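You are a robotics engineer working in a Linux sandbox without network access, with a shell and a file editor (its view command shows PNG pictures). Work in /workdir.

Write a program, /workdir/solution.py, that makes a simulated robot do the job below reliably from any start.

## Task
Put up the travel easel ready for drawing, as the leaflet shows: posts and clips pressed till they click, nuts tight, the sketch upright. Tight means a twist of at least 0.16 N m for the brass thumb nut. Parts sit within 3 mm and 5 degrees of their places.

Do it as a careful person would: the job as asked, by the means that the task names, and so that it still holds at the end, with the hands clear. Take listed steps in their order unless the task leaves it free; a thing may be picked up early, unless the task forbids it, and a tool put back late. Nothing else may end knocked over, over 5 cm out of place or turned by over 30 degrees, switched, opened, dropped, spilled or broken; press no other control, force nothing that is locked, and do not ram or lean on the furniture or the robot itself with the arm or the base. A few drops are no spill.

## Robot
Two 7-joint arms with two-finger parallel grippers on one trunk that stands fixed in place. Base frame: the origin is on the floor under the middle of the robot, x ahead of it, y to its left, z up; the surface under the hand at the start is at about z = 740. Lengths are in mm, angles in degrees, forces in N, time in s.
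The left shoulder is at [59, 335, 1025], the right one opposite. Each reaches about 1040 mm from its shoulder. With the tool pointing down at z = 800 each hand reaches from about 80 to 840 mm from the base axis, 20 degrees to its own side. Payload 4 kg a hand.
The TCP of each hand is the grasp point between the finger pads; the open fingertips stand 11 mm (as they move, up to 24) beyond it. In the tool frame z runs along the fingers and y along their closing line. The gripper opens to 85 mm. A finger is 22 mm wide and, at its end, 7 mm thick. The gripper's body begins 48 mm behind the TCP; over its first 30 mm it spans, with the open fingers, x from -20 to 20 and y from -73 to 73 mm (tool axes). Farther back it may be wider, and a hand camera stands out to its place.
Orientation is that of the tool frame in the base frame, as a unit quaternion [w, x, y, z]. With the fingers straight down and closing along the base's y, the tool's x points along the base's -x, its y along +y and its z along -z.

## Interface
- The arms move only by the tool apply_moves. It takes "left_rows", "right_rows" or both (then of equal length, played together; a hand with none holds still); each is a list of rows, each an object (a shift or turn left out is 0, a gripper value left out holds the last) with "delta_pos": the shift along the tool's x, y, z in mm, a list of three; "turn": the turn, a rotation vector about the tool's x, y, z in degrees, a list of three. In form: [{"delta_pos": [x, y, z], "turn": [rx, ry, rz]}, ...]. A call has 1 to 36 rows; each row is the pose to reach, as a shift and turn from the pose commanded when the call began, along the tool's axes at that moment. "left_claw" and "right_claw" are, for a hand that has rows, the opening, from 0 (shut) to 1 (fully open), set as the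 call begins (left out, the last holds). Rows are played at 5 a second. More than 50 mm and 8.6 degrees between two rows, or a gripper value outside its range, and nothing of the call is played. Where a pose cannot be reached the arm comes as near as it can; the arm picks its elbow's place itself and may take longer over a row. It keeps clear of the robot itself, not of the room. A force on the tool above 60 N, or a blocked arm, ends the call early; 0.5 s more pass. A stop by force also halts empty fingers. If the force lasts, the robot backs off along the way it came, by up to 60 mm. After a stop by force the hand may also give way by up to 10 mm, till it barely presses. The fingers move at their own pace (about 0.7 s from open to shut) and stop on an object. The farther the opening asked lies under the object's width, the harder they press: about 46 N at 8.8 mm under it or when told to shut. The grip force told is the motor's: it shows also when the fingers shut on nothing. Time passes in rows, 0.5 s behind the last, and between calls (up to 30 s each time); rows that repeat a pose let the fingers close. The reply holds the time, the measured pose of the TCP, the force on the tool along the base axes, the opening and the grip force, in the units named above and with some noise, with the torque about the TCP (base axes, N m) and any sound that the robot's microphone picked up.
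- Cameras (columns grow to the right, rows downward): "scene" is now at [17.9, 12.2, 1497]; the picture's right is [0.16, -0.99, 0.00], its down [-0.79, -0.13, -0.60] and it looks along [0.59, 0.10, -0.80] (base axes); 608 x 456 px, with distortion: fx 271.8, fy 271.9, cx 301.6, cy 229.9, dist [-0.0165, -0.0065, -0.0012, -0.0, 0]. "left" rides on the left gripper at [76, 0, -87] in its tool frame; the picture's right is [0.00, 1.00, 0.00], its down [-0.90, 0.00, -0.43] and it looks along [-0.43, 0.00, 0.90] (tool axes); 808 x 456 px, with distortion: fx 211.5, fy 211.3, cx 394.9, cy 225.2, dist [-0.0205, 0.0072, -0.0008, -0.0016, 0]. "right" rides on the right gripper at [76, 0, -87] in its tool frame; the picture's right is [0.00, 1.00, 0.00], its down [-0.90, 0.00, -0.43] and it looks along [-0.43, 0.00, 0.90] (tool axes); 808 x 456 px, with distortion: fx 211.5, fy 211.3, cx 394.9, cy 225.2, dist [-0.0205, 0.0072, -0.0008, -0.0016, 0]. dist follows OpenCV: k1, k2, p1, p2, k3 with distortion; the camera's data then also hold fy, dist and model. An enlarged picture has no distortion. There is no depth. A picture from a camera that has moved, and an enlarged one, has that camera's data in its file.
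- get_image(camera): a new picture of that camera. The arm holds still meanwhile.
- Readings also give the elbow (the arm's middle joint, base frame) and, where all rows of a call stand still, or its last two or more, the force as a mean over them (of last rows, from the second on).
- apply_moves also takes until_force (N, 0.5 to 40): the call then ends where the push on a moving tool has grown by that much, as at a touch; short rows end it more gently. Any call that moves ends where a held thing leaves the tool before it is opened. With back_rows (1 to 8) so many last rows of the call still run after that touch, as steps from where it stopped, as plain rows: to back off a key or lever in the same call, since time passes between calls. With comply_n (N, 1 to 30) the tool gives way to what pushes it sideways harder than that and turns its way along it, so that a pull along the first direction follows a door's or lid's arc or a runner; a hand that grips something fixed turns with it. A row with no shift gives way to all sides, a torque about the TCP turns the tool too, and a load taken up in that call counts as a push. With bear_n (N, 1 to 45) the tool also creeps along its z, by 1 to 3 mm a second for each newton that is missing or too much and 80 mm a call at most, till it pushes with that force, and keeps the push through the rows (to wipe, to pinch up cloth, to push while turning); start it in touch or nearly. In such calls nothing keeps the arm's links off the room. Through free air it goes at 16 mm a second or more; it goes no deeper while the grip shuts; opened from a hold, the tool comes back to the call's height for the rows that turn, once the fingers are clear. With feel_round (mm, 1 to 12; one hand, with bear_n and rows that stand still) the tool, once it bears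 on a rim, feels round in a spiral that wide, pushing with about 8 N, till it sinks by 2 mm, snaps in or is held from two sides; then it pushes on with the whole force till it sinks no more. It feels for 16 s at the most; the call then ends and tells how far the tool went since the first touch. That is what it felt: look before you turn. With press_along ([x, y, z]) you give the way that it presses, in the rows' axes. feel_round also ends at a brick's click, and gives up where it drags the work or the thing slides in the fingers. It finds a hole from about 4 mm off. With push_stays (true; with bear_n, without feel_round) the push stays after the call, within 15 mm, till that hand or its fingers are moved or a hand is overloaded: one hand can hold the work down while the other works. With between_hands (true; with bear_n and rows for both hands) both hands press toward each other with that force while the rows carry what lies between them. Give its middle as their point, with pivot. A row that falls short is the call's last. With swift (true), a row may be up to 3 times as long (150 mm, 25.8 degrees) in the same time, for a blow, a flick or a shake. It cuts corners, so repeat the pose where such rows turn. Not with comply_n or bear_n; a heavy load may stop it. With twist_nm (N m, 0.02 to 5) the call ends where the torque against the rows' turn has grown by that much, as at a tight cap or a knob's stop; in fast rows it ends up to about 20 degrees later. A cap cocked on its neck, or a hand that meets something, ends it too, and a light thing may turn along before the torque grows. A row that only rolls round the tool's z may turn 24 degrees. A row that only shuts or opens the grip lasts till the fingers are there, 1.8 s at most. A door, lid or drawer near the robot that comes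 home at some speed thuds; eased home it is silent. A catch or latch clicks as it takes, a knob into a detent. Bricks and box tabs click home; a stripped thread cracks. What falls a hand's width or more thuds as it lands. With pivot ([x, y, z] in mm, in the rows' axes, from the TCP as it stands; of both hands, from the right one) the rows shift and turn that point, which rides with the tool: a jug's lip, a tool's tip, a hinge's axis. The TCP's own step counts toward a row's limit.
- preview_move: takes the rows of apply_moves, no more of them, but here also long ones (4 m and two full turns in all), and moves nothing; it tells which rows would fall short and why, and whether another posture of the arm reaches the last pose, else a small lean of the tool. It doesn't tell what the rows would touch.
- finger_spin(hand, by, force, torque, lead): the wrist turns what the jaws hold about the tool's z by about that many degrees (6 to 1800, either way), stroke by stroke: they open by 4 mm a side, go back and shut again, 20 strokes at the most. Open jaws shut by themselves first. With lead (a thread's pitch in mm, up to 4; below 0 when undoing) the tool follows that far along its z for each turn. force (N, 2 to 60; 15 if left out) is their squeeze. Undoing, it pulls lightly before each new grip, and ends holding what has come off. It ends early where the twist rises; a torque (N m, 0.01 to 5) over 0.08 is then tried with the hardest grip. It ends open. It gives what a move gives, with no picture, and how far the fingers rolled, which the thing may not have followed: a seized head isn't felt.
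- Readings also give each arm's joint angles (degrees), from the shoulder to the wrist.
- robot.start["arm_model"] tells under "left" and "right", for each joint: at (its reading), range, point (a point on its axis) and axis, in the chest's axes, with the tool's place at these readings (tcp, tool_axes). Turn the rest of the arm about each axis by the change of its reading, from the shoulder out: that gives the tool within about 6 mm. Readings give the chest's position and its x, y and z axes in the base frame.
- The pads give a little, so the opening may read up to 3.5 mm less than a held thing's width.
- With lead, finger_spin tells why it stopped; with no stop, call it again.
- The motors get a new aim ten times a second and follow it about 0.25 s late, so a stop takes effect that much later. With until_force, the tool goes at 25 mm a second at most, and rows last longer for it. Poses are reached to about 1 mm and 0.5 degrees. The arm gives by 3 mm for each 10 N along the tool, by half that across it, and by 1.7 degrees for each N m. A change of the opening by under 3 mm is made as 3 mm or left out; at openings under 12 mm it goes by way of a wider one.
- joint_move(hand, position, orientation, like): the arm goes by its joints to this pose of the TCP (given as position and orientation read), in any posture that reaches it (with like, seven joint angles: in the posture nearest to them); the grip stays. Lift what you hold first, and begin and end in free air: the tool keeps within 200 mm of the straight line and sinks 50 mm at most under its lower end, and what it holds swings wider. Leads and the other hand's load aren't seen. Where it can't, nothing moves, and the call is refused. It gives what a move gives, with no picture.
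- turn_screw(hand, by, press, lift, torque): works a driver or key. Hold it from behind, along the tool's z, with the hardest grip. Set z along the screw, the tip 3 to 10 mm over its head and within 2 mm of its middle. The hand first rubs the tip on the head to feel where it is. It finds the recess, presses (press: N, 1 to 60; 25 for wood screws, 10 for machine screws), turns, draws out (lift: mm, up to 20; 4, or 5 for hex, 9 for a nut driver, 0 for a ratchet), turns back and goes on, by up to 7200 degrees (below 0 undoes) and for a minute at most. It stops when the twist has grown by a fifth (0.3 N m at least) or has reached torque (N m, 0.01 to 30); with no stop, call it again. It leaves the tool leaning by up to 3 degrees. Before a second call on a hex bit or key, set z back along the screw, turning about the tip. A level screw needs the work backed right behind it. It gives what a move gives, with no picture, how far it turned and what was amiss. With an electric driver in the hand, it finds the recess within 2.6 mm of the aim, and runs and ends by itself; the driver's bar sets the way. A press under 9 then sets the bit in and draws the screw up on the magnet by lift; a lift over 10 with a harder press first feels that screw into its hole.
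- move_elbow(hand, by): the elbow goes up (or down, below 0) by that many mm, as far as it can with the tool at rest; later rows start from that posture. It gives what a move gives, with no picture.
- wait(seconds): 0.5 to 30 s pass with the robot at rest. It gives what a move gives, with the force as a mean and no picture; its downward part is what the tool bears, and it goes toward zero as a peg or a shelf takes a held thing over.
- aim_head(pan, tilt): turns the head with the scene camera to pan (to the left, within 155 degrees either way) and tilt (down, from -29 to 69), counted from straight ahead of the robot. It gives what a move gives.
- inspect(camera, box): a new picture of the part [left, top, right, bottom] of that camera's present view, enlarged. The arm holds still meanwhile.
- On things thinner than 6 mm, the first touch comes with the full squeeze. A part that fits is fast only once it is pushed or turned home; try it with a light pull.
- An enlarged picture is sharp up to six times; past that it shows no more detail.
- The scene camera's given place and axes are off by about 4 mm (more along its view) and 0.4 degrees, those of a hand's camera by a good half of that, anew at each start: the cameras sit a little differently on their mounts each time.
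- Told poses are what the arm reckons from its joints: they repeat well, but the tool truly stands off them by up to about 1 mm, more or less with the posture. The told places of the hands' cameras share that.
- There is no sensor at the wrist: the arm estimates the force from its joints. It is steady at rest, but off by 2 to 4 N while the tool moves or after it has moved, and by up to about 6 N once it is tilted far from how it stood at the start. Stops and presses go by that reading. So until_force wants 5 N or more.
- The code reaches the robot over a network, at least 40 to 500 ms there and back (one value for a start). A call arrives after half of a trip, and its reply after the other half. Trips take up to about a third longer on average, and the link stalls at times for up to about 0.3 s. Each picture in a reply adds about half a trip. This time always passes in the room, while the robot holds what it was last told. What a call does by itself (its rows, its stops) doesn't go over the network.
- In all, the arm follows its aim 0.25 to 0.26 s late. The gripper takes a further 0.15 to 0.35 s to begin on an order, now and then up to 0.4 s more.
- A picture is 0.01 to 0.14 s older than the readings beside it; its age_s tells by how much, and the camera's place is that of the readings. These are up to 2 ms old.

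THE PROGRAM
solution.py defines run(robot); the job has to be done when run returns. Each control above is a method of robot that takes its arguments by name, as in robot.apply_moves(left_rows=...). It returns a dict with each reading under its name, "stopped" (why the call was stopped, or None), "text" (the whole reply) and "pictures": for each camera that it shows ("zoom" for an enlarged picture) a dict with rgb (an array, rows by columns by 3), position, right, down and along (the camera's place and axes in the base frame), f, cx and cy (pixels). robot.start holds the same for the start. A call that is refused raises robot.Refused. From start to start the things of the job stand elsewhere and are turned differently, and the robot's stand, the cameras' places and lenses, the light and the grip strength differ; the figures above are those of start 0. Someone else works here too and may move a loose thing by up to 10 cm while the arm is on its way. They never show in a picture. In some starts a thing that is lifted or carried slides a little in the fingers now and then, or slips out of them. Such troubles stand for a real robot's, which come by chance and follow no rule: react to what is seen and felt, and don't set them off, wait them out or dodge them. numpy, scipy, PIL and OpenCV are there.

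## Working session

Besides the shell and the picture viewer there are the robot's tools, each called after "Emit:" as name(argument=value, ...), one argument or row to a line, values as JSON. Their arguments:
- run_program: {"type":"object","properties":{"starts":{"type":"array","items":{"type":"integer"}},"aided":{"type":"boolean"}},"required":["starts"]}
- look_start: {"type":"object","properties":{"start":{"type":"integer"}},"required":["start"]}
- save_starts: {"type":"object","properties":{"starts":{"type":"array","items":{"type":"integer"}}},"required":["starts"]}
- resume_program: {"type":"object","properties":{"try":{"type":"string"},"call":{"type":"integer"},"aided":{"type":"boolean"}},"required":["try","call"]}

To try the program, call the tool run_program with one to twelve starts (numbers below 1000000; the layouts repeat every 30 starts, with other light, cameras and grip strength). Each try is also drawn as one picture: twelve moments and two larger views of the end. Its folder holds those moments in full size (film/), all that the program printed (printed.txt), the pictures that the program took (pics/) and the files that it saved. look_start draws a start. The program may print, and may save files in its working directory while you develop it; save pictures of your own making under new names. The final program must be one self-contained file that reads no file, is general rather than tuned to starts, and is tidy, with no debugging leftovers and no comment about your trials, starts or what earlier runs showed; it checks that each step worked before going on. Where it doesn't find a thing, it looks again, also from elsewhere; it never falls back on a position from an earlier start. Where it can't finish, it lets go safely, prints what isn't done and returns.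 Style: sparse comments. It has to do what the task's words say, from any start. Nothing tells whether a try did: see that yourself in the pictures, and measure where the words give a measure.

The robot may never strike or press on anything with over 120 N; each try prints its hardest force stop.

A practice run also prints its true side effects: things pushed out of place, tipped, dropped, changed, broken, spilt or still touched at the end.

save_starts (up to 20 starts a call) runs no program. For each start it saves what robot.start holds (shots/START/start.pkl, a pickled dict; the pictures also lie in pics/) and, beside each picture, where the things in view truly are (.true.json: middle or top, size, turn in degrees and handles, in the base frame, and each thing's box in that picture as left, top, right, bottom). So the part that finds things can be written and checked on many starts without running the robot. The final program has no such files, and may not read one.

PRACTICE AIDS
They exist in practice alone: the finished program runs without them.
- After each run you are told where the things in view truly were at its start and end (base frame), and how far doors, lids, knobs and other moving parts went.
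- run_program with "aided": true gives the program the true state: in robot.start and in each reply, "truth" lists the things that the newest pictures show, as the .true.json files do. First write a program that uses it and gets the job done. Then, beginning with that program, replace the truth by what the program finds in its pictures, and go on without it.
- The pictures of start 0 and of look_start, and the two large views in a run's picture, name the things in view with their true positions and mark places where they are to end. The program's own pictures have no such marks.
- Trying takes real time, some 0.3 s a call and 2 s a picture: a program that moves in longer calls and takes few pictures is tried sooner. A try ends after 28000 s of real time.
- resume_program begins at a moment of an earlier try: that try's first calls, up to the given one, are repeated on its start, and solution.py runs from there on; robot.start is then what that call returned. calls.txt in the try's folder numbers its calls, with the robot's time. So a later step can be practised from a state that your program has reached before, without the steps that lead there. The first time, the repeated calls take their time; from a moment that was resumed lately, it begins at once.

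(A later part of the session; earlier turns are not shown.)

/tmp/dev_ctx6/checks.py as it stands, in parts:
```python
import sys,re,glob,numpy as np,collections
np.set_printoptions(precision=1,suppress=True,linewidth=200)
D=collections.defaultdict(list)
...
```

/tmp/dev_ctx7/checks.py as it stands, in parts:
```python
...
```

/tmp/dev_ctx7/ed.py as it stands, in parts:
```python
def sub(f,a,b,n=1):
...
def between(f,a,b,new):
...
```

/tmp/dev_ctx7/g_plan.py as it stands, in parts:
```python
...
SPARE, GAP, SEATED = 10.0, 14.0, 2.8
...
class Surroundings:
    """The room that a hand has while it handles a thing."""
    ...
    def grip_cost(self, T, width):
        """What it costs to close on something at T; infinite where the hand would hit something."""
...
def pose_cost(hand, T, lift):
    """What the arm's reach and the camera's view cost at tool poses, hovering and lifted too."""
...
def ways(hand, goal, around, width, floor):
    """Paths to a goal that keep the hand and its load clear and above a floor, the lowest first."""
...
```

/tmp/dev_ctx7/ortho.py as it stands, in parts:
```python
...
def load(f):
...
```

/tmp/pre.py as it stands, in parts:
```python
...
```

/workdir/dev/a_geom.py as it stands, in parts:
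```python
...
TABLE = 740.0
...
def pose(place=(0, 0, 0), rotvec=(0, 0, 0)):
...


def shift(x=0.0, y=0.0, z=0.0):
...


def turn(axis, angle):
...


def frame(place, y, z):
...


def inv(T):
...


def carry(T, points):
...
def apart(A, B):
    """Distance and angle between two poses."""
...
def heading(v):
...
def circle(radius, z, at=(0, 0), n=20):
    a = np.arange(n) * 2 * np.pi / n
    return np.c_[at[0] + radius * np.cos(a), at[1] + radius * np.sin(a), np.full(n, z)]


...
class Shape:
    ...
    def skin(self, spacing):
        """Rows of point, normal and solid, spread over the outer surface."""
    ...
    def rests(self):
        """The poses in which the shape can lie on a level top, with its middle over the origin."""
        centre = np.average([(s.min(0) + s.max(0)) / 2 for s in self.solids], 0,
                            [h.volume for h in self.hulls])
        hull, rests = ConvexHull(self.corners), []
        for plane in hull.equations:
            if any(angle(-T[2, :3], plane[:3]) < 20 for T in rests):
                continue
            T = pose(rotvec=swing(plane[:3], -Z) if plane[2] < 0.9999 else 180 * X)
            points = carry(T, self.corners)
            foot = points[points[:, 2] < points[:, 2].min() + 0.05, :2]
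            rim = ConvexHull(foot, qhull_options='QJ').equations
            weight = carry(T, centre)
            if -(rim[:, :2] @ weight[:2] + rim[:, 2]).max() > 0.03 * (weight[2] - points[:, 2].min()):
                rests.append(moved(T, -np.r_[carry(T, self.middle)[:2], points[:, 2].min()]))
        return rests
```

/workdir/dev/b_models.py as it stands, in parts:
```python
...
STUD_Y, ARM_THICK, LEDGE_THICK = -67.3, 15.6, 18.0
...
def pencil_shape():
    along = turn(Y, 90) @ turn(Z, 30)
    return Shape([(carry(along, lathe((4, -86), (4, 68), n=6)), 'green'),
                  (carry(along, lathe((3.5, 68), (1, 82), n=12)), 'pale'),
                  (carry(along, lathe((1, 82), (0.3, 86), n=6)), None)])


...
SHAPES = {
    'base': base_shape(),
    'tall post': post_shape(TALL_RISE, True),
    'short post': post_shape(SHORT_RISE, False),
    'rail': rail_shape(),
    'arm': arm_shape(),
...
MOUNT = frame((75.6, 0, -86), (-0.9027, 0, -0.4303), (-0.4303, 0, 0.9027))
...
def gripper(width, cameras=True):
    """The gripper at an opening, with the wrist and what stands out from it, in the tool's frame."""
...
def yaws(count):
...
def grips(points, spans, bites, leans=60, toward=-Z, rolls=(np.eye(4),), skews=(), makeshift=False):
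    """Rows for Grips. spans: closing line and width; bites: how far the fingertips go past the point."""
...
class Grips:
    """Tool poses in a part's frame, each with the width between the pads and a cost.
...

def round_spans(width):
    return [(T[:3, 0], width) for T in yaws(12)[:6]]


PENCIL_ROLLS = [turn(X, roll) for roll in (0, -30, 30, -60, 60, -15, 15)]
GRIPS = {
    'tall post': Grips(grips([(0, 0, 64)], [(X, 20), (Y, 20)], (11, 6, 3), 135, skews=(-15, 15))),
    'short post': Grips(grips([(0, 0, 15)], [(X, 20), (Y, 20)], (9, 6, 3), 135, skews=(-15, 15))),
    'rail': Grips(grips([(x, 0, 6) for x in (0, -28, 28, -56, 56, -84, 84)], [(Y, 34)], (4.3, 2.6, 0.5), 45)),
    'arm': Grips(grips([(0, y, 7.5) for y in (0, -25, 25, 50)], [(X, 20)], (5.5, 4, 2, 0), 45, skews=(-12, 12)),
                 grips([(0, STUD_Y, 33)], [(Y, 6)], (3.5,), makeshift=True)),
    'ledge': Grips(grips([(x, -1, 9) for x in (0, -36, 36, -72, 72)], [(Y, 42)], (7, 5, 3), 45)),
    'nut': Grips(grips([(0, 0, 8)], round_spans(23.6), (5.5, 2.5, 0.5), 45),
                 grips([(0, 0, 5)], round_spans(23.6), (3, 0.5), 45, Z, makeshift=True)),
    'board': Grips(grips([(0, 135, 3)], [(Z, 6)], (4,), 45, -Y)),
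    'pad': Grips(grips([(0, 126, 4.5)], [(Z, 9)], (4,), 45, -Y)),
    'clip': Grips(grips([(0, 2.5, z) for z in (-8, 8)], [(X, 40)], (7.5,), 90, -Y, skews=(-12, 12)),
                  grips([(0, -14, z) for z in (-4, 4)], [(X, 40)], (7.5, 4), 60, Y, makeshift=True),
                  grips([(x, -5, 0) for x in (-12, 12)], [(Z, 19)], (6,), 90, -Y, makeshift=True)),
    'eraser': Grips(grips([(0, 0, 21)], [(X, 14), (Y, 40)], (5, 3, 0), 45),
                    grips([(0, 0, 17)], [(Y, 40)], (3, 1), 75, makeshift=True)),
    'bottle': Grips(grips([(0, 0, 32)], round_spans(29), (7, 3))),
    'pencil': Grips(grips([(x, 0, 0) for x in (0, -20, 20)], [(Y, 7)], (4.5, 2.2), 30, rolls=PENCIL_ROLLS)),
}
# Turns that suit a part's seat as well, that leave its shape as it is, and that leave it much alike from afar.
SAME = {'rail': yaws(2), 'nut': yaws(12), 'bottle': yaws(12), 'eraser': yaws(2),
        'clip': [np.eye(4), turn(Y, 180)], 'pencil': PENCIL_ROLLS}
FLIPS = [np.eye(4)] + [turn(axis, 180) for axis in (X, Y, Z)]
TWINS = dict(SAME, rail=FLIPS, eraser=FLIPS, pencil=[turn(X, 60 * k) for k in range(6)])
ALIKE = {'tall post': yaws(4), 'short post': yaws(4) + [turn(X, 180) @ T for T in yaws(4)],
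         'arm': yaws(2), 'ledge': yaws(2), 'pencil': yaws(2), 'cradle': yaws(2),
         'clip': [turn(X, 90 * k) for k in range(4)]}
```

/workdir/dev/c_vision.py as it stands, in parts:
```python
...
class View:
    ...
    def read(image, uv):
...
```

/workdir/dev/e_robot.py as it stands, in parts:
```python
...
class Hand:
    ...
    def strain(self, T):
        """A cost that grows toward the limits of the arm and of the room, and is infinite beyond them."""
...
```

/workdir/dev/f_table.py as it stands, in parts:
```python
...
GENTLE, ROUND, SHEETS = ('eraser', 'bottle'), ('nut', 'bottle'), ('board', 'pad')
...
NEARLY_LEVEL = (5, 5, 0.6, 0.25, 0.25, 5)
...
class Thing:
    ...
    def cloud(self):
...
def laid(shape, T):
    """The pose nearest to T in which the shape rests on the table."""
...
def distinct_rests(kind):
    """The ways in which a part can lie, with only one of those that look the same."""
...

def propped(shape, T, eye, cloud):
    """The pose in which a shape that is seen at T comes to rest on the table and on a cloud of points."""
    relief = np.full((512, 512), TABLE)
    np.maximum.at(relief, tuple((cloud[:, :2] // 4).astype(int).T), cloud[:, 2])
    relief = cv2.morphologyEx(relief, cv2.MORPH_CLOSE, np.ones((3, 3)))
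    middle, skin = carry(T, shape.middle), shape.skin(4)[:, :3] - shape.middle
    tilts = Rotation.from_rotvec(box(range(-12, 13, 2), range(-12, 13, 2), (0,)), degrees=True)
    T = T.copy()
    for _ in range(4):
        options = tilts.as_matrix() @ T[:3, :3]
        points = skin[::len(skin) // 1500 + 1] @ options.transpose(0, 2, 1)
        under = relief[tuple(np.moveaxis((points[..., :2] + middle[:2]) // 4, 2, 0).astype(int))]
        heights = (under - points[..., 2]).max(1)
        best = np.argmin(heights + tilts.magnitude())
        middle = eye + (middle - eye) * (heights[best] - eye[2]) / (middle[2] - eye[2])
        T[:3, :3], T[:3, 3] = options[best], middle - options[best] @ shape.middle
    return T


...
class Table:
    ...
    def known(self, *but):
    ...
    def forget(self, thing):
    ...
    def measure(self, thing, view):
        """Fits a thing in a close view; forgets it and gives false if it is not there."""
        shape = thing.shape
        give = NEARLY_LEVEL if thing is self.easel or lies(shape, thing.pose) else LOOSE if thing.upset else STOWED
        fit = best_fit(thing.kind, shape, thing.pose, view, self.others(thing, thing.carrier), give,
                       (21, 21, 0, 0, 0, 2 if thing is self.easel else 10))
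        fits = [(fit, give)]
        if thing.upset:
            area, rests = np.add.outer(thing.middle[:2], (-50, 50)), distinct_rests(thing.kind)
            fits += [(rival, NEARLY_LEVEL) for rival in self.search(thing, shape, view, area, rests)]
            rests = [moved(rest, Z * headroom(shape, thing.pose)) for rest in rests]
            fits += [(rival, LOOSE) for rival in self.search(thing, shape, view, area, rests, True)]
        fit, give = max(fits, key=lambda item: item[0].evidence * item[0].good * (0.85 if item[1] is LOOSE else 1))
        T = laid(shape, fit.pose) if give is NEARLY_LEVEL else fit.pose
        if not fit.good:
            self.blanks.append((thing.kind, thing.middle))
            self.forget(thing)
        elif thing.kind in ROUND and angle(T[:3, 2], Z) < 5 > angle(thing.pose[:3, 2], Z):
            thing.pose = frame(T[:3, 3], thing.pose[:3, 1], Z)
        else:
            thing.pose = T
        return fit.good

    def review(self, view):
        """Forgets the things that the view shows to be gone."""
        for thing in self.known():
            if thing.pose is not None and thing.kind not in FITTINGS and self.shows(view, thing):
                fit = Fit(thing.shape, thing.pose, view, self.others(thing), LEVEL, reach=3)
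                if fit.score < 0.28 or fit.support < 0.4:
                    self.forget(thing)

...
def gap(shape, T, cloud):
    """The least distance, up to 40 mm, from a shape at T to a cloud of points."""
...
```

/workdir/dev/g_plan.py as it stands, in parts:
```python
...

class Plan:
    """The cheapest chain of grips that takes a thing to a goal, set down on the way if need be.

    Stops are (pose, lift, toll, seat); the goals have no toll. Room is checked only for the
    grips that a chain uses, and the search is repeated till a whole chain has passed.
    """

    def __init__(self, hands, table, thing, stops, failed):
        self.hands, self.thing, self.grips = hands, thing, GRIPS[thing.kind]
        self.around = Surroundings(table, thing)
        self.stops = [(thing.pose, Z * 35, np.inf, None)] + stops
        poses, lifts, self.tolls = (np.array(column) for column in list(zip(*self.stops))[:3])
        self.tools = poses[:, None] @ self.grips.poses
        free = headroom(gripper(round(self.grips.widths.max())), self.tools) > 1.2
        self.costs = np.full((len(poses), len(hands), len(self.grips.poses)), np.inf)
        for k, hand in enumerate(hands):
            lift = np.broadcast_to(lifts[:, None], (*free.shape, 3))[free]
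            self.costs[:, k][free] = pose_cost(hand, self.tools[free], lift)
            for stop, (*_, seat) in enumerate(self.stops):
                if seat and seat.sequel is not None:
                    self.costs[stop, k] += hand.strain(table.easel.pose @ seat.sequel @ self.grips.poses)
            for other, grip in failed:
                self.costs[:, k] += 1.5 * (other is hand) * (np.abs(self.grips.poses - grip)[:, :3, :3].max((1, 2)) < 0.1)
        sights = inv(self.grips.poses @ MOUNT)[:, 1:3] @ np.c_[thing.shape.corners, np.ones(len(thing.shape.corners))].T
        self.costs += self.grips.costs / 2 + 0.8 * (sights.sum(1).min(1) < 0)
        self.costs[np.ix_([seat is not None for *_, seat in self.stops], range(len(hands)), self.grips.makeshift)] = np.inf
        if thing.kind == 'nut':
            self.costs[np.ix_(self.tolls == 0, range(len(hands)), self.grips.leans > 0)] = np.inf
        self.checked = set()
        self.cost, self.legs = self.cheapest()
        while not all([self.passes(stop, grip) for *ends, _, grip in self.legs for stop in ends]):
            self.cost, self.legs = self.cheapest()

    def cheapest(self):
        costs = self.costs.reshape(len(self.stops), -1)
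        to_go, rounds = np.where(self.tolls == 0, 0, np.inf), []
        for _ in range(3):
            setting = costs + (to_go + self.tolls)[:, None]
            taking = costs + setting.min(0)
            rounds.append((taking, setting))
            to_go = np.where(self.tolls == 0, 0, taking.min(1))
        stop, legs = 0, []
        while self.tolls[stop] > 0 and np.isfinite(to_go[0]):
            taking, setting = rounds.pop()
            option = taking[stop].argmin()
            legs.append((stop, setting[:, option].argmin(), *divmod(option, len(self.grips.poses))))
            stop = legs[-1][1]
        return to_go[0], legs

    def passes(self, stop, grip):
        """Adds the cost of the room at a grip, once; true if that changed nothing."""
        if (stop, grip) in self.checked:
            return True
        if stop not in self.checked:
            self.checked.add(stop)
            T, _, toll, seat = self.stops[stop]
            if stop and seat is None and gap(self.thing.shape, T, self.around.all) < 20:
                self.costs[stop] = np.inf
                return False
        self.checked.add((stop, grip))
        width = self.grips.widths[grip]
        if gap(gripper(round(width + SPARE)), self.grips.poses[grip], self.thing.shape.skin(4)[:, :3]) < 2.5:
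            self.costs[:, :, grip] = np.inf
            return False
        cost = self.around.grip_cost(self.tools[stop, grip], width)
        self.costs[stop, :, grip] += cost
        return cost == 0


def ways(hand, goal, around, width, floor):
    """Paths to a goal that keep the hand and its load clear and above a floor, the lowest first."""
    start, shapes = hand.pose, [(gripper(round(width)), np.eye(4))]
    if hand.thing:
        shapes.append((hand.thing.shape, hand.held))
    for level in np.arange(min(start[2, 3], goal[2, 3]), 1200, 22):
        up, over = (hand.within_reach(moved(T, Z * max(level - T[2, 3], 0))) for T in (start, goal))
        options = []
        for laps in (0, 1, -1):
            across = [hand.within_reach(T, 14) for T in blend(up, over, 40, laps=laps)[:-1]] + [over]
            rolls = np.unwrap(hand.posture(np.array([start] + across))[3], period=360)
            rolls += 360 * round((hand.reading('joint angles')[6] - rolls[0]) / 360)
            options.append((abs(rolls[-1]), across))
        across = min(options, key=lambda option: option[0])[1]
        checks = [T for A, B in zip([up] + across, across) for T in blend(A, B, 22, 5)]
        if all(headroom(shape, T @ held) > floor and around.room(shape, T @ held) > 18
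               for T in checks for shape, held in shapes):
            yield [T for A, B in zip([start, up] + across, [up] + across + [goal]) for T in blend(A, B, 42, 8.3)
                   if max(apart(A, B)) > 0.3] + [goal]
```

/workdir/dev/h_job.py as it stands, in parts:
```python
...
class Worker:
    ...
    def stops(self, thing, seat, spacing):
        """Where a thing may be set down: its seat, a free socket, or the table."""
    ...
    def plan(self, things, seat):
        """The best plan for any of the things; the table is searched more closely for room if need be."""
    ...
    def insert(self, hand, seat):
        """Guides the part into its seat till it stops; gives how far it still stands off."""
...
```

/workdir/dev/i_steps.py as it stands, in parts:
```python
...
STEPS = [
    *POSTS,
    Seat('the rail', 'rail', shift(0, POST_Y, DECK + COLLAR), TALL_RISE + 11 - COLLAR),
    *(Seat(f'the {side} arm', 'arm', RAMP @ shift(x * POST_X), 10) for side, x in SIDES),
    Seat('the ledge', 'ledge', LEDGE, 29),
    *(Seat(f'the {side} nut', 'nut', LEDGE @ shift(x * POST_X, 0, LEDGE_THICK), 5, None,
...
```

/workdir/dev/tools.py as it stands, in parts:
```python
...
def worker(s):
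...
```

```bash
cd /workdir/dev; rm -rf /tmp/dev_ctx8; cp -r /workdir/dev /tmp/dev_ctx8; cat > mc.py <<'EOF'
"""mc.py N kinds... : planner coverage for dropped parts, in the states of earlier runs"""
import sys; sys.path.insert(0,'/workdir/dev')
from tools import *
import time
def states(k): return sorted(glob.glob(f'/workdir/runs/02[1-9]*/state{k}.pkl'))
def scene(kind,rest,n):
    rng=np.random.default_rng(n); k=rng.choice([i for i,s in enumerate(STEPS) if s.kind==kind])
    f=rng.choice(states(k)); w=worker(pickle.load(open(f,'rb')))
    c=[x for x in w.table.known() if x.kind==kind]
    if not c or w.easel.pose is None: return None
    th=c[rng.integers(len(c))]; th.carrier=None; th.upset=True
    a,b=th.middle,carry(w.easel.pose@STEPS[k].place,th.shape.middle)
    for _ in range(80):
        u=rng.random(); d=np.linalg.norm(b-a)
        p=a+(b-a)*(0 if u<.6 else min(200/d,1)*rng.random() if u<.9 else rng.random())+rng.normal(0,30,3)
        big=th.shape.radius>80
        T=shift(p[0],p[1],TABLE)@turn(Z,heading(th.pose[:3,0])+rng.normal(0,10) if big else rng.random()*360)@rest
        if big:
            ax=np.ptp(th.shape.corners,axis=0).argmax(); T=shift(p[0],p[1],TABLE)@turn(Z,heading(th.pose[:3,ax])-heading(rest[:3,ax])+rng.normal(0,10))@rest
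        if all(gap(th.shape,T,o.cloud())>0 and gap(o.shape,o.pose,carry(T,[th.shape.middle]))>0 for o in w.table.known(th)):
            th.pose=T; return w,th,STEPS[k]
def grippable(w,th):
    G=GRIPS[th.kind]; ar=Surroundings(w.table,th); tools=th.pose@G.poses
    pc=np.array([pose_cost(h,tools,Z*35) for h in w.hands]).min(0)
    return sum(np.isfinite(ar.grip_cost(tools[k],G.widths[k])) and gap(gripper(round(G.widths[k]+SPARE)),G.poses[k],th.shape.skin(4)[:,:3])>=2.5 for k in np.flatnonzero(np.isfinite(pc)))
if __name__=='__main__':
  for kind in sys.argv[2:]:
    for rest in distinct_rests(kind):
        res=[]; t0=time.time()
        for n in range(int(sys.argv[1])):
            s=scene(kind,rest,n)
            if not s: continue
            w,th,seat=s; T=th.pose
            try: p=w.plan([th],seat); res.append(f'{len(p.legs)}' if p.legs else None); assert p.legs
            except (Trouble,AssertionError):
                th.pose=T; res=[r for r in res if r]
                near=min(w.table.known(th),key=lambda o:gap(th.shape,T,o.cloud())); res.append(f'X{n}({near.kind[:4]}{gap(th.shape,T,near.cloud()):.0f},g{grippable(w,th)})')
        print(kind,rest[2,:3].round(2),f"{sum(r[0]!='X' for r in res)}/{len(res)}",' '.join(res),f'{time.time()-t0:.0f}s',flush=True)
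EOF
(python mc.py 12 nut clip eraser > /tmp/mcA.txt 2>&1 &) ; python mc.py 12 bottle pencil arm 'tall post' 'short post' rail ledge > /tmp/mcB.txt 2>&1; cat /tmp/mcA.txt /tmp/mcB.txt
```

```text
nut [0. 0. 1.] 10/11 X0(base40,g0) 1 2 1 1 1 1 1 1 1 1 9s
nut [ 0.75 -0.12  0.66] 10/11 X0(base40,g0) 2 1 2 1 2 2 1 1 2 1 8s
nut [0.99 0.16 0.  ] 9/11 X0(base40,g0) 2 2 2 2 2 X6(base40,g0) 2 2 2 2 9s
nut [ 0.  0. -1.] 5/11 X0(base40,g0) 3 3 3 X4(hold14,g65) 3 X6(base40,g105) X7(base40,g97) X9(base40,g121) 3 X11(base40,g121) 22s
clip [ 0.  -0.1  1. ] 12/12 1 1 1 1 1 2 1 1 1 1 1 1 12s
clip [1. 0. 0.] 9/12 3 2 3 3 X4(eras6,g4) X5(penc21,g6) 3 3 X8(base40,g6) 3 2 2 19s
clip [0. 1. 0.] 12/12 2 2 2 2 2 2 2 2 2 2 2 1 19s
clip [ 0. -1.  0.] 9/12 2 X1(clip15,g31) 2 2 X4(eras7,g16) X5(penc10,g0) 2 2 2 2 2 2 20s
eraser [0. 0. 1.] 12/12 2 1 1 1 1 1 1 1 1 1 1 1 13s
eraser [1. 0. 0.] 8/12 X0(base40,g0) 1 2 1 1 X5(hold18,g4) 1 1 1 X9(base40,g4) X10(base40,g4) 2 14s
eraser [ 0. -1.  0.] 5/12 X0(base8,g0) 2 2 X3(base40,g0) X4(base40,g0) X5(hold27,g0) X6(base40,g0) 2 2 2 X10(base40,g0) X11(base40,g0) 14s
bottle [0. 0. 1.] 12/12 1 1 1 1 1 1 1 1 1 1 1 1 13s
bottle [ 0.99 -0.16  0.  ] 10/12 1 1 1 X3(base40,g0) X4(base40,g0) 1 1 1 1 1 1 1 14s
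bottle [ 0.  0. -1.] 0/12 X0(base40,g0) X1(hold21,g0) X2(base40,g0) X3(base40,g0) X4(base40,g0) X5(base40,g0) X6(hold24,g0) X7(hold16,g0) X8(base40,g0) X9(base40,g0) X10(hold27,g0) X11(base40,g0) 21s
pencil [0. 0. 1.] 3/10 1 X3(crad12,g0) X4(base12,g0) X5(base0,g0) 1 X7(crad3,g0) X8(crad12,g0) 1 X10(crad12,g0) X11(crad1,g0) 14s
pencil [1. 0. 0.] 9/10 1 1 1 1 1 1 1 1 1 X11(crad11,g0) 13s
arm [0. 0. 1.] 12/12 1 1 2 1 1 1 1 1 1 1 1 1 11s
arm [1. 0. 0.] 7/12 X0(clip37,g0) X1(base15,g2) 2 2 2 X5(hold0,g0) X6(nut11,g0) X7(clip0,g0) 2 2 2 2 19s
arm [0. 1. 0.] 11/12 1 1 1 1 1 1 2 1 1 X9(base6,g0) 1 2 8s
arm [ 0. -1.  0.] 6/12 1 X1(base19,g0) X2(hold4,g0) X3(base22,g0) X4(nut32,g0) 1 1 1 X8(hold10,g0) 1 X10(base40,g0) 2 12s
arm [-1.  0.  0.] 8/12 2 2 X2(nut0,g0) 2 2 2 2 X7(clip14,g0) 2 X9(arm5,g0) 2 X11(leaf29,g0) 16s
arm [ 0.   -0.17 -0.98] 0/12 X0(nut12,g0) X1(base15,g0) X2(hold1,g0) X3(base18,g0) X4(nut21,g0) X5(hold11,g0) X6(nut22,g0) X7(clip12,g0) X8(hold10,g0) X9(hold6,g0) X10(nut19,g0) X11(base11,g0) 15s
tall post [0. 0. 1.] 12/12 1 1 1 1 1 1 1 1 1 1 1 1 6s
tall post [ 1.    0.   -0.05] 9/12 1 2 2 2 X4(hold1,g0) X5(base1,g0) 1 2 2 X9(arm4,g0) 2 2 20s
tall post [0. 1. 0.] 9/12 X0(shor7,g0) 3 2 2 X4(base2,g0) 2 X6(base0,g0) 3 2 3 3 2 16s
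tall post [ 0. -1.  0.] 9/12 X0(shor4,g0) 2 1 2 X4(base2,g0) 2 X6(base0,g0) 1 2 2 1 2 15s
tall post [-1.    0.   -0.05] 9/12 2 2 2 1 X4(hold2,g0) 1 2 2 2 2 X10(base9,g0) X11(hold13,g0) 20s
short post [0. 0. 1.] 12/12 1 1 1 1 1 1 1 1 1 1 1 1 5s
short post [1. 0. 0.] 11/12 1 X1(base10,g0) 1 1 1 2 1 2 2 1 1 1 8s
short post [0. 1. 0.] 10/12 3 3 2 2 2 3 2 X7(base1,g0) 2 X9(base3,g0) 2 2 13s
short post [ 0. -1.  0.] 10/12 2 2 2 1 1 2 2 X7(base0,g0) 3 X9(base3,g0) 2 2 13s
short post [-1.  0.  0.] 12/12 2 2 2 1 1 1 2 2 2 2 2 2 5s
rail [0. 0. 1.] 11/12 1 1 1 1 1 1 1 1 1 X9(ledg7,g0) 1 1 8s
rail [1. 0. 0.] 10/12 1 1 1 X3(base18,g0) 1 1 1 1 1 1 X10(ledg20,g0) 1 5s
rail [0. 1. 0.] 0/12 X0(base15,g0) X1(ledg17,g0) X2(base10,g0) X3(base8,g0) X4(ledg4,g0) X5(base40,g0) X6(ledg14,g0) X7(nut23,g0) X8(ledg10,g0) X9(ledg17,g0) X10(ledg15,g0) X11(leaf15,g0) 8s
ledge [0. 0. 1.] 9/12 1 1 1 1 X4(rack9,g0) 1 1 X7(nut19,g0) 1 1 X10(base3,g0) 1 11s
ledge [1. 0. 0.] 8/12 X0(base40,g0) X1(base40,g0) X2(base8,g9) X3(base40,g6) 1 1 1 1 1 1 1 1 6s
ledge [0. 1. 0.] 0/12 X0(rack12,g0) X1(base40,g0) X2(base9,g0) X3(base22,g0) X4(rack18,g0) X5(base17,g0) X6(base40,g0) X7(nut19,g0) X8(base40,g0) X9(rack33,g0) X10(rack3,g0) X11(leaf19,g0) 7s
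ledge [ 0. -1.  0.] 0/12 X0(rack5,g0) X1(base40,g0) X2(base12,g0) X3(base27,g0) X4(rack25,g0) X5(base14,g0) X6(base40,g0) X7(nut19,g0) X8(base40,g0) X9(rack33,g0) X10(rack10,g0) X11(leaf18,g0) 7s
ledge [-1.  0.  0.] 0/12 X0(base40,g0) X1(base40,g9) X2(base8,g0) X3(base40,g0) X4(rack10,g0) X5(base9,g0) X6(base40,g0) X7(base21,g0) X8(rack6,g0) X9(rack33,g0) X10(rack24,g0) X11(base40,g0) 7s
ledge [ 0.   -0.19 -0.98] 0/12 X0(base40,g0) X1(base40,g0) X2(base1,g0) X3(base13,g0) X4(rack7,g0) X5(base6,g0) X6(base40,g0) X7(base16,g0) X8(base40,g0) X9(rack23,g0) X10(rack1,g0) X11(leaf18,g0) 7s
```

```bash
cd /workdir/dev; python checks.py 023 024 025; grep -h "check the board\|check the pad" ../runs/02[345]*/log.txt | awk '{print $3,$5,$6,$7,$8,$9,$10,$11,$12,$13,$14}' | head -70
```

```text
left tall post    24 / 24 off 0.5 0.8 d [ 0.1  0.  -0.2  0.   0.1  0. ] sup [0.93, 0.94, 0.95] tint 0.97
right tall post   24 / 24 off 0.4 0.6 d [ 0.  -0.4 -0.1 -0.2  0.   0. ] sup [0.89, 0.93, 0.93] tint 0.98
left short post   24 / 24 off 0.3 0.5 d [-0.5 -0.1  0.   0.  -0.1  0.1] sup [0.81, 0.83, 0.83] tint 0.96
right short post  24 / 24 off 0.4 0.6 d [-0.5  0.   0.2  0.  -0.2  0. ] sup [0.84, 0.86, 0.86] tint 0.88
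rail              24 / 24 off 0.5 1.0 d [ 0.2  0.2  0.   0.  -0.1  0. ] sup [0.91, 0.94, 0.95] tint 0.98
left arm          24 / 24 off 0.6 1.3 d [-0.3 -0.1  0.2 -0.3  0.1  0. ] sup [0.84, 0.89, 0.93] tint 0.9
right arm         24 / 25 off 0.4 0.8 d [ 0.  -0.1 -0.1 -0.3  0.1  0. ] sup [0.91, 0.93, 0.96] tint 0.85
ledge             23 / 24 off 1.2 2.4 d [ 0.  -1.   0.4  0.3  0.1  0. ] sup [0.71, 0.86, 0.89] tint 0.69
left nut          23 / 23 off 1.1 1.3 d [-0.2  1.1  1.2  0.1  0.1  0. ] sup [0.91, 0.91, 0.91] tint 0.32
right nut         25 / 37 off 1.1 2.9 d [-0.1  0.6  0.3 -0.1 -0.2  0. ] sup [0.57, 0.61, 0.89] tint 0.29
board             25 / 25 off 1.0 2.8 d [ 0.  -0.1  0.4  0.1 -0.1  0.1] sup [0.62, 0.66, 0.69] tint 0.93
pad               22 / 26 off 1.0 1.7 d [ 0.4 -0.2 -0.9 -0.1 -0.4  0.1] sup [0.94, 0.96, 0.97] tint 0.61
left clip         25 / 42 off 1.0 2.1 d [ 0.5  0.2  0.4 -0.6 -0.1  0. ] sup [0.82, 0.87, 0.9] tint 0.86
right clip        18 / 51 off 0.9 2.1 d [-0.2  0.1  0.3 -0.2  0.   0.1] sup [0.9, 0.94, 0.95] tint 0.87
eraser            21 / 37 off 0.7 2.3 d [ 0.4  0.  -0.2 -0.1 -0.1  0. ] sup [0.96, 0.97, 0.97] tint 0.0
bottle            19 / 23 off 0.6 1.2 d [-0.2  0.2  0.  -0.1  0.1  0. ] sup [0.86, 0.87, 0.9] tint 0.27
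pencil            18 / 21 off 0.7 2.0 d [ 0.2  0.2  0.1  0.  -0.1  0.1] sup [0.7, 0.79, 0.8] tint 0.5
the left         
board 0.9 [ 0.2 -0.1 0.4 0.1 -0.2 0.1] 0.79 0.98
the left         
pad 0.8 [ 0.3 -0.3 -1.1 -0. -0.1 0.1] 0.99 0.8
the left         
board 1.2 [-0.7 -1.2 0.3 0.1 -0.5 0.2] 0.69 1.0 
the left         
pad 1.6 [ 1.3 -0.1 -1.1 -0.1 -0.5 0.2] 0.96 0.9
the left         
board 0.7 [ 0.8 0.2 0.4 0.1 -0.1 -0.3] 0.88 1.0
the left         
pad 0.6 [-0.3 -0.2 -0.9 -0. -0.4 0.1] 0.98 0.93 
the left         
board 1.2 [ 1.3 -0. 0.7 0.1 -0.1 -0.3] 0.88 0.98
the left         
pad 0.5 [-0.3 -0.1 -0.7 0.1 -0.3 0.1] 0.98 0.89 
the left         
board 0.8 [ 0.8 -0. 0.3 0.1 -0. 0.2] 0.88 0.97
the left         
pad 1.3 [ 1. -0.2 -0.9 0. -0.6 0.2] 0.98 0.88
the left         
board 0.4 [ 0.1 0.6 0.4 -0. -0.2 0.3] 0.91 0.98
the left         
pad 0.6 [ 0. -0.2 -0.9 0. -0.5 0.2] 0.98 0.76
the left         
board 1.0 [-0.2 -0.2 0.4 -0.2 0.4 -0.1] 0.77 0.99 
the left         
pad 1.3 [ 1.2 0.2 -0.6 -0. -0.4 0. ] 0.97
the left         
board 0.3 [-0.1 0. 0.4 0.1 0.1 0.1] 0.88 0.93 
the left         
pad 1.3 [ 1. -0.1 -0.9 -0.1 -0.6 0.1] 0.98 0.81
the left         
board 0.9 [-0.3 -0.6 0.4 0.1 -0.1 0. ] 0.72 0.95
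the          
pad inf [-0.1 -0.2 0.1 0.1 -0.2 -0.1] 0.88 0.0 
the left         
board 1.2 [-0.2 -1.1 -0. 0.1 -0.5 0.1] 0.79 0.98 
the left         
pad 0.9 [ 0.5 -0.3 -0.9 0. -0.5 0.2] 1.0 0.87
the left         
board 0.9 [ 0.1 -0. 0.3 0.1 -0.2 0.1] 0.74 1.0
the left         
pad 0.8 [ 0.3 -0.2 -1. -0. -0.7 0.1] 0.98 0.78
the left         
board 1.2 [-0.1 -0.6 0.4 0.1 0. 0.1] 0.62 0.99 
the left         
pad 0.1 [-0. 0.1 -0.1 -0.1 0.1 0.1] 0.94 0.81 
the left         
board 1.0 [-0. -0.3 0.2 0.1 -0.5 0.2] 0.75 1.0 
the left         
pad 0.8 [ 0.1 -0.4 -1.3 -0. -0.3 0.1] 1.0 0.82
the left         
board 1.5 [-0. -0.4 0.2 0. 0.3 -0. ] 0.74 0.99
the left         
pad 1.7 [ 1.3 -0.4 -1.4 -0.1 -0.5 0.3] 0.98 0.96
the left         
board 0.5 [-0.1 -0.3 0. -0.1 0.4 -0.1] 0.76 0.99 
the left         
pad 1.4 [ 1.2 -0.2 -1.1 0. -0.4 0.1] 0.99 0.88
the left         
board 1.9 [-0.2 -2. 0.7 -2. 0. 0. ] 0.72 0.98
the left         
board 2.8 [-0.3 0.5 0.6 -0.8 -0.6 0.2] 0.66 1.0 
the          
board 2.6 [-1.5 0.6 4. -2.7 -0.6 0.6] 0.91 0.99 
the left         
pad 3.0 [ 0.5 -0.1 -0.1 0.6 0.5 0.1] 0.58 0.72
the left         
pad 5.9 [-0. -0.2 -0.1 -0. 0. -0.4] 0.53 0.72 
```

```bash
cd /workdir/dev; cat > /tmp/e1.py <<'EOF'
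import sys; sys.path.insert(0,'/workdir/dev')
from ed import *
sub('a_geom.py',"a = np.arange(n) * 2 * np.pi / n","a = (np.arange(n) + 0.5) * 2 * np.pi / n")
sub('a_geom.py',"for plane in hull.equations:\n            if any(angle","for plane in sorted(hull.equations, key=lambda plane: -np.abs(plane[:3]).max().round(4)):\n            if any(angle")
sub('b_models.py',"along = turn(Y, 90) @ turn(Z, 30)","along = turn(Y, 90)")
between('b_models.py',"PENCIL_ROLLS = ","ALIKE = ",'''PENCIL_ROLLS = [turn(X, roll) for roll in (0, -30, 30, -60, 60, -15, 15)]
GRIPS = {
    'tall post': Grips(grips([(0, 0, 64)], [(X, 20), (Y, 20)], (11, 6, 3), 135, skews=(-15, 15)),
                       grips([(0, 0, 45), (0, 0, 82)], [(X, 20), (Y, 20)], (3,), 135, makeshift=True),
                       grips([(0, 0, 12)], [(X, 26), (Y, 20)], (3,), 135, makeshift=True)),
    'short post': Grips(grips([(0, 0, 15)], [(X, 20), (Y, 20)], (9, 6, 3), 135, skews=(-15, 15))),
    'rail': Grips(grips([(x, 0, 6) for x in (0, -28, 28, -56, 56, -84, 84)], [(Y, 34)], (4.3, 2.6, 0.5), 45)),
    'arm': Grips(grips([(0, y, 7.5) for y in (0, -25, 25, 50)], [(X, 20)], (5.5, 4, 2, 0), 45, skews=(-12, 12)),
                 grips([(0, STUD_Y, 33)], [(Y, 6)], (3.5,), 90, makeshift=True),
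                 *(grips([(0, y, 7.8) for y in (0, -35, 45)], [(Z, ARM_THICK)], (2,), 30, side * X, makeshift=True)
                   for side in (1, -1))),
    'ledge': Grips(grips([(x, -1, 9) for x in (0, -36, 36, -72, 72)], [(Y, 42)], (7, 5, 3), 45)),
    'nut': Grips(grips([(0, 0, 8)], round_spans(23.6), (5.5, 2.5, 0.5), 45),
                 grips([(0, 0, 8)], [(Y, 23.6)], (2.5, 0.5), 120, Z, makeshift=True)),
    'board': Grips(grips([(0, 135, 3)], [(Z, 6)], (4,), 45, -Y)),
    'pad': Grips(grips([(0, 126, 4.5)], [(Z, 9)], (4,), 45, -Y)),
    'clip': Grips(grips([(0, 2.5, z) for z in (-8, 8)], [(X, 40)], (7.5,), 90, -Y, skews=(-12, 12)),
                  grips([(0, -14, z) for z in (-4, 4)], [(X, 40)], (7.5, 4), 90, Y, makeshift=True),
                  grips([(x, -8, 0) for x in (-12, 12)], [(Z, 19)], (6, 2), 180, -Y, makeshift=True)),
    'eraser': Grips(grips([(0, 0, 21)], [(X, 14), (Y, 40)], (5, 3, 0), 45),
                    grips([(0, 0, 17)], [(X, 14), (Y, 40)], (3, 1), 135, makeshift=True),
                    grips([(0, 0, 13)], [(Z, 26)], (3,), 135, X, makeshift=True)),
    'bottle': Grips(grips([(0, 0, 32)], round_spans(29), (7, 3)),
                    grips([(0, 0, 26)], [(Y, 29)], (7, 3), 120, Z, makeshift=True)),
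    'pencil': Grips(grips([(x, 0, 0) for x in (0, -20, 20, -42, 42, -64, 60)], [(Y, 7)], (4.5, 2.2), 30,
                          rolls=PENCIL_ROLLS)),
}
# Turns that suit a part's seat as well, that leave its shape as it is, and that leave it much alike from afar.
SAME = {'rail': yaws(2), 'nut': yaws(12), 'bottle': yaws(12), 'eraser': yaws(2),
        'clip': [np.eye(4), turn(Y, 180)], 'pencil': PENCIL_ROLLS}
TWINS = dict(SAME, rail=flips('rail'), eraser=flips('eraser'), pencil=[turn(X, 60 * k) for k in range(6)])
''')
sub('b_models.py',"def round_spans(width):",'''def flips(kind):
    middle = shift(*SHAPES[kind].middle)
    return [np.eye(4)] + [middle @ turn(axis, 180) @ inv(middle) for axis in (X, Y, Z)]


def round_spans(width):''')
between('f_table.py',"        T = laid(shape, fit.pose) if give is NEARLY_LEVEL","    def review",'''        if fit.good:
            thing.pose = laid(shape, fit.pose) if give is NEARLY_LEVEL else fit.pose
        else:
            self.blanks.append((thing.kind, thing.middle))
            self.forget(thing)
        return fit.good

''')
sub('f_table.py',"def propped(",'''def likest(kind, T, wanted):
    """Of the poses in which a part looks as it does at T, the nearest to a wanted one."""
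    if kind in ROUND:
        return frame(T[:3, 3], wanted[:3, 1], T[:3, 2])
    return min((T @ twin for twin in TWINS.get(kind, [np.eye(4)])), key=lambda T: apart(T, wanted)[1])


def propped(''')
between('g_plan.py',"class Plan:","def ways(",'''class Plan:
    """The cheapest chain of grips that takes a thing to a goal, set down on the way if need be.

    Stops are (pose, lift, toll, seat); the starts have an infinite toll, the goals have none. Room is
    checked only for the grips that a chain uses, and the search is repeated till a whole chain has passed.
    """

    def __init__(self, hands, table, thing, stops, failed):
        self.thing, self.grips = thing, GRIPS[thing.kind]
        self.around = Surroundings(table, thing)
        twins = TWINS[thing.kind] if thing.upset and thing.kind in TWINS else [np.eye(4)]
        self.stops = [(thing.pose @ twin, Z * 35, np.inf, None) for twin in twins] + stops
        self.tolls = np.array([toll for _, _, toll, _ in self.stops])
        self.costs = np.full((len(self.stops), len(hands), len(self.grips.poses)), np.inf, np.float32)
        sights = inv(self.grips.poses @ MOUNT)[:, 1:3] @ np.c_[thing.shape.corners, np.ones(len(thing.shape.corners))].T
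        for costs, (T, lift, toll, seat) in zip(self.costs, self.stops):
            tools = T @ self.grips.poses
            free = self.grips.clear_of_table(tools) & ~(self.grips.makeshift & (seat is not None))
            if thing.kind == 'nut' and toll == 0:
                free &= self.grips.leans == 0
            for k, hand in enumerate(hands):
                costs[k, free] = pose_cost(hand, tools[free], lift)
                if seat and seat.sequel is not None:
                    costs[k] += hand.strain(table.easel.pose @ seat.sequel @ self.grips.poses)
        for hand, grip in failed:
            self.costs[:, hands.index(hand)] += 1.5 * (np.abs(self.grips.poses - grip)[:, :3, :3].max((1, 2)) < 0.1)
        self.costs += self.grips.costs / 2 + 0.8 * (sights.sum(1).min(1) < 0)
        self.checked = set()
        self.cost, self.legs = self.cheapest()
        while not all([self.passes(stop) for *ends, _, _ in self.legs for stop in ends]):
            self.cost, self.legs = self.cheapest()

    def cheapest(self):
        costs = self.costs.reshape(len(self.stops), -1)
        to_go, rounds = np.where(self.tolls == 0, 0, np.inf), []
        for _ in range(4):
            setting = costs + np.float32(to_go + self.tolls)[:, None]
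            taking = costs + setting.min(0)
            rounds.append((taking, setting))
            to_go = np.where(self.tolls == 0, 0, taking.min(1))
        stop, legs = to_go[np.isinf(self.tolls)].argmin(), []
        cost = to_go[stop]
        while self.tolls[stop] > 0 and np.isfinite(cost):
            taking, setting = rounds.pop()
            option = taking[stop].argmin()
            legs.append((stop, setting[:, option].argmin(), *divmod(option, len(self.grips.poses))))
            stop = legs[-1][1]
        return cost, legs

    def passes(self, stop):
        """Adds the cost of the room at a stop's grips, once; true if that was done before."""
        if stop in self.checked:
            return True
        self.checked.add(stop)
        T, _, toll, seat = self.stops[stop]
        if seat is None and np.isfinite(toll) and gap(self.thing.shape, T, self.around.all) < 20:
            self.costs[stop] = np.inf
        for grip in np.flatnonzero(np.isfinite(self.costs[stop]).any(0)):
            self.costs[stop, :, grip] += self.around.grip_cost(T @ self.grips.poses[grip], self.grips.widths[grip])
        return False


''')
EOF
python /tmp/e1.py; cat > /tmp/q.py <<'EOF'
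exec(open('/tmp/pre.py').read())
import time
for k,G in GRIPS.items():
    t=time.time(); sh=SHAPES[k]
    ok=np.array([gap(gripper(round(w+SPARE)),T,sh.skin(4)[:,:3])>=2.5 for T,w in zip(G.poses,G.widths)])
    print(k,len(ok),ok.sum(),G.makeshift.sum(),(ok&G.makeshift).sum(),f'{time.time()-t:.2f}s',[r[2,:3].round(2).tolist() for r in distinct_rests(k)])
s=pickle.load(open('/workdir/runs/025_start22/state14.pkl','rb')); w=worker(s); th=[t for t in w.table.known() if t.kind=='eraser'][0]
t=time.time(); ar=Surroundings(w.table,th); print(time.time()-t,len(ar.sure),len(ar.rough))
G=GRIPS['eraser']; t=time.time(); [ar.grip_cost(th.pose@T,w_) for T,w_ in zip(G.poses[:80],G.widths)]; print((time.time()-t)/80)
T=w.easel.pose@STEPS[14].place;t=time.time(); [ar.grip_cost(T@g,w_) for g,w_ in zip(G.poses[:80],G.widths)]; print((time.time()-t)/80)
t=time.time(); [pose_cost(w.hands[0],th.pose@G.poses[:50],Z) for _ in range(100)]; print((time.time()-t)/100)
EOF
python /tmp/q.py
```

```text
tall post 912 484 684 256 0.46s [[0.0, 0.0, 1.0], [1.0, 0.0, -0.05], [0.0, 1.0, 0.0], [0.0, -1.0, 0.0], [-1.0, 0.0, -0.05]]
short post 684 328 456 100 0.22s [[0.0, 0.0, 1.0], [1.0, 0.0, 0.0], [0.0, 1.0, 0.0], [0.0, -1.0, 0.0], [-1.0, 0.0, 0.0]]
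rail 294 274 0 0 0.26s [[0.0, 0.0, 1.0], [1.0, 0.0, 0.0], [0.0, 1.0, 0.0]]
arm 758 490 534 278 0.49s [[0.0, 0.0, 1.0], [1.0, 0.0, 0.0], [0.0, 1.0, 0.0], [0.0, -1.0, 0.0], [-1.0, 0.0, 0.0], [0.0, -0.17, -0.98]]
ledge 210 192 0 0 0.35s [[0.0, 0.0, 1.0], [1.0, 0.0, 0.0], [0.0, 1.0, 0.0], [0.0, -1.0, 0.0], [-1.0, 0.0, 0.0], [0.0, -0.19, -0.98]]
nut 320 320 68 68 0.09s [[0.0, 0.0, 1.0], [0.75, -0.0, 0.66], [1.0, -0.0, 0.0], [0.0, 0.0, -1.0]]
board 14 12 0 0 0.12s [[0.0, 0.0, 1.0], [0.0, 1.0, 0.0], [0.0, -1.0, 0.0], [0.0, 0.0, -1.0]]
pad 14 14 0 0 0.06s [[0.0, 0.0, 1.0], [1.0, 0.0, 0.0], [0.0, 1.0, 0.0], [0.0, -1.0, 0.0], [-1.0, 0.0, 0.0], [0.0, 0.0, -1.0]]
clip 460 402 408 350 0.19s [[0.0, -0.1, 1.0], [1.0, 0.0, 0.0], [0.0, 1.0, 0.0], [0.0, -1.0, 0.0]]
eraser 274 274 190 190 0.10s [[0.0, 0.0, 1.0], [1.0, 0.0, 0.0], [0.0, -1.0, 0.0]]
bottle 284 284 68 68 0.27s [[0.0, 0.0, 1.0], [1.0, -0.0, 0.0], [0.0, 0.0, -1.0]]
pencil 980 980 0 0 0.34s [[-0.0, 0.0, 1.0], [1.0, 0.0, 0.0]]
1.4475417137145996 10466 23136
0.002774900197982788
0.003330358862876892
0.0007527351379394531
```

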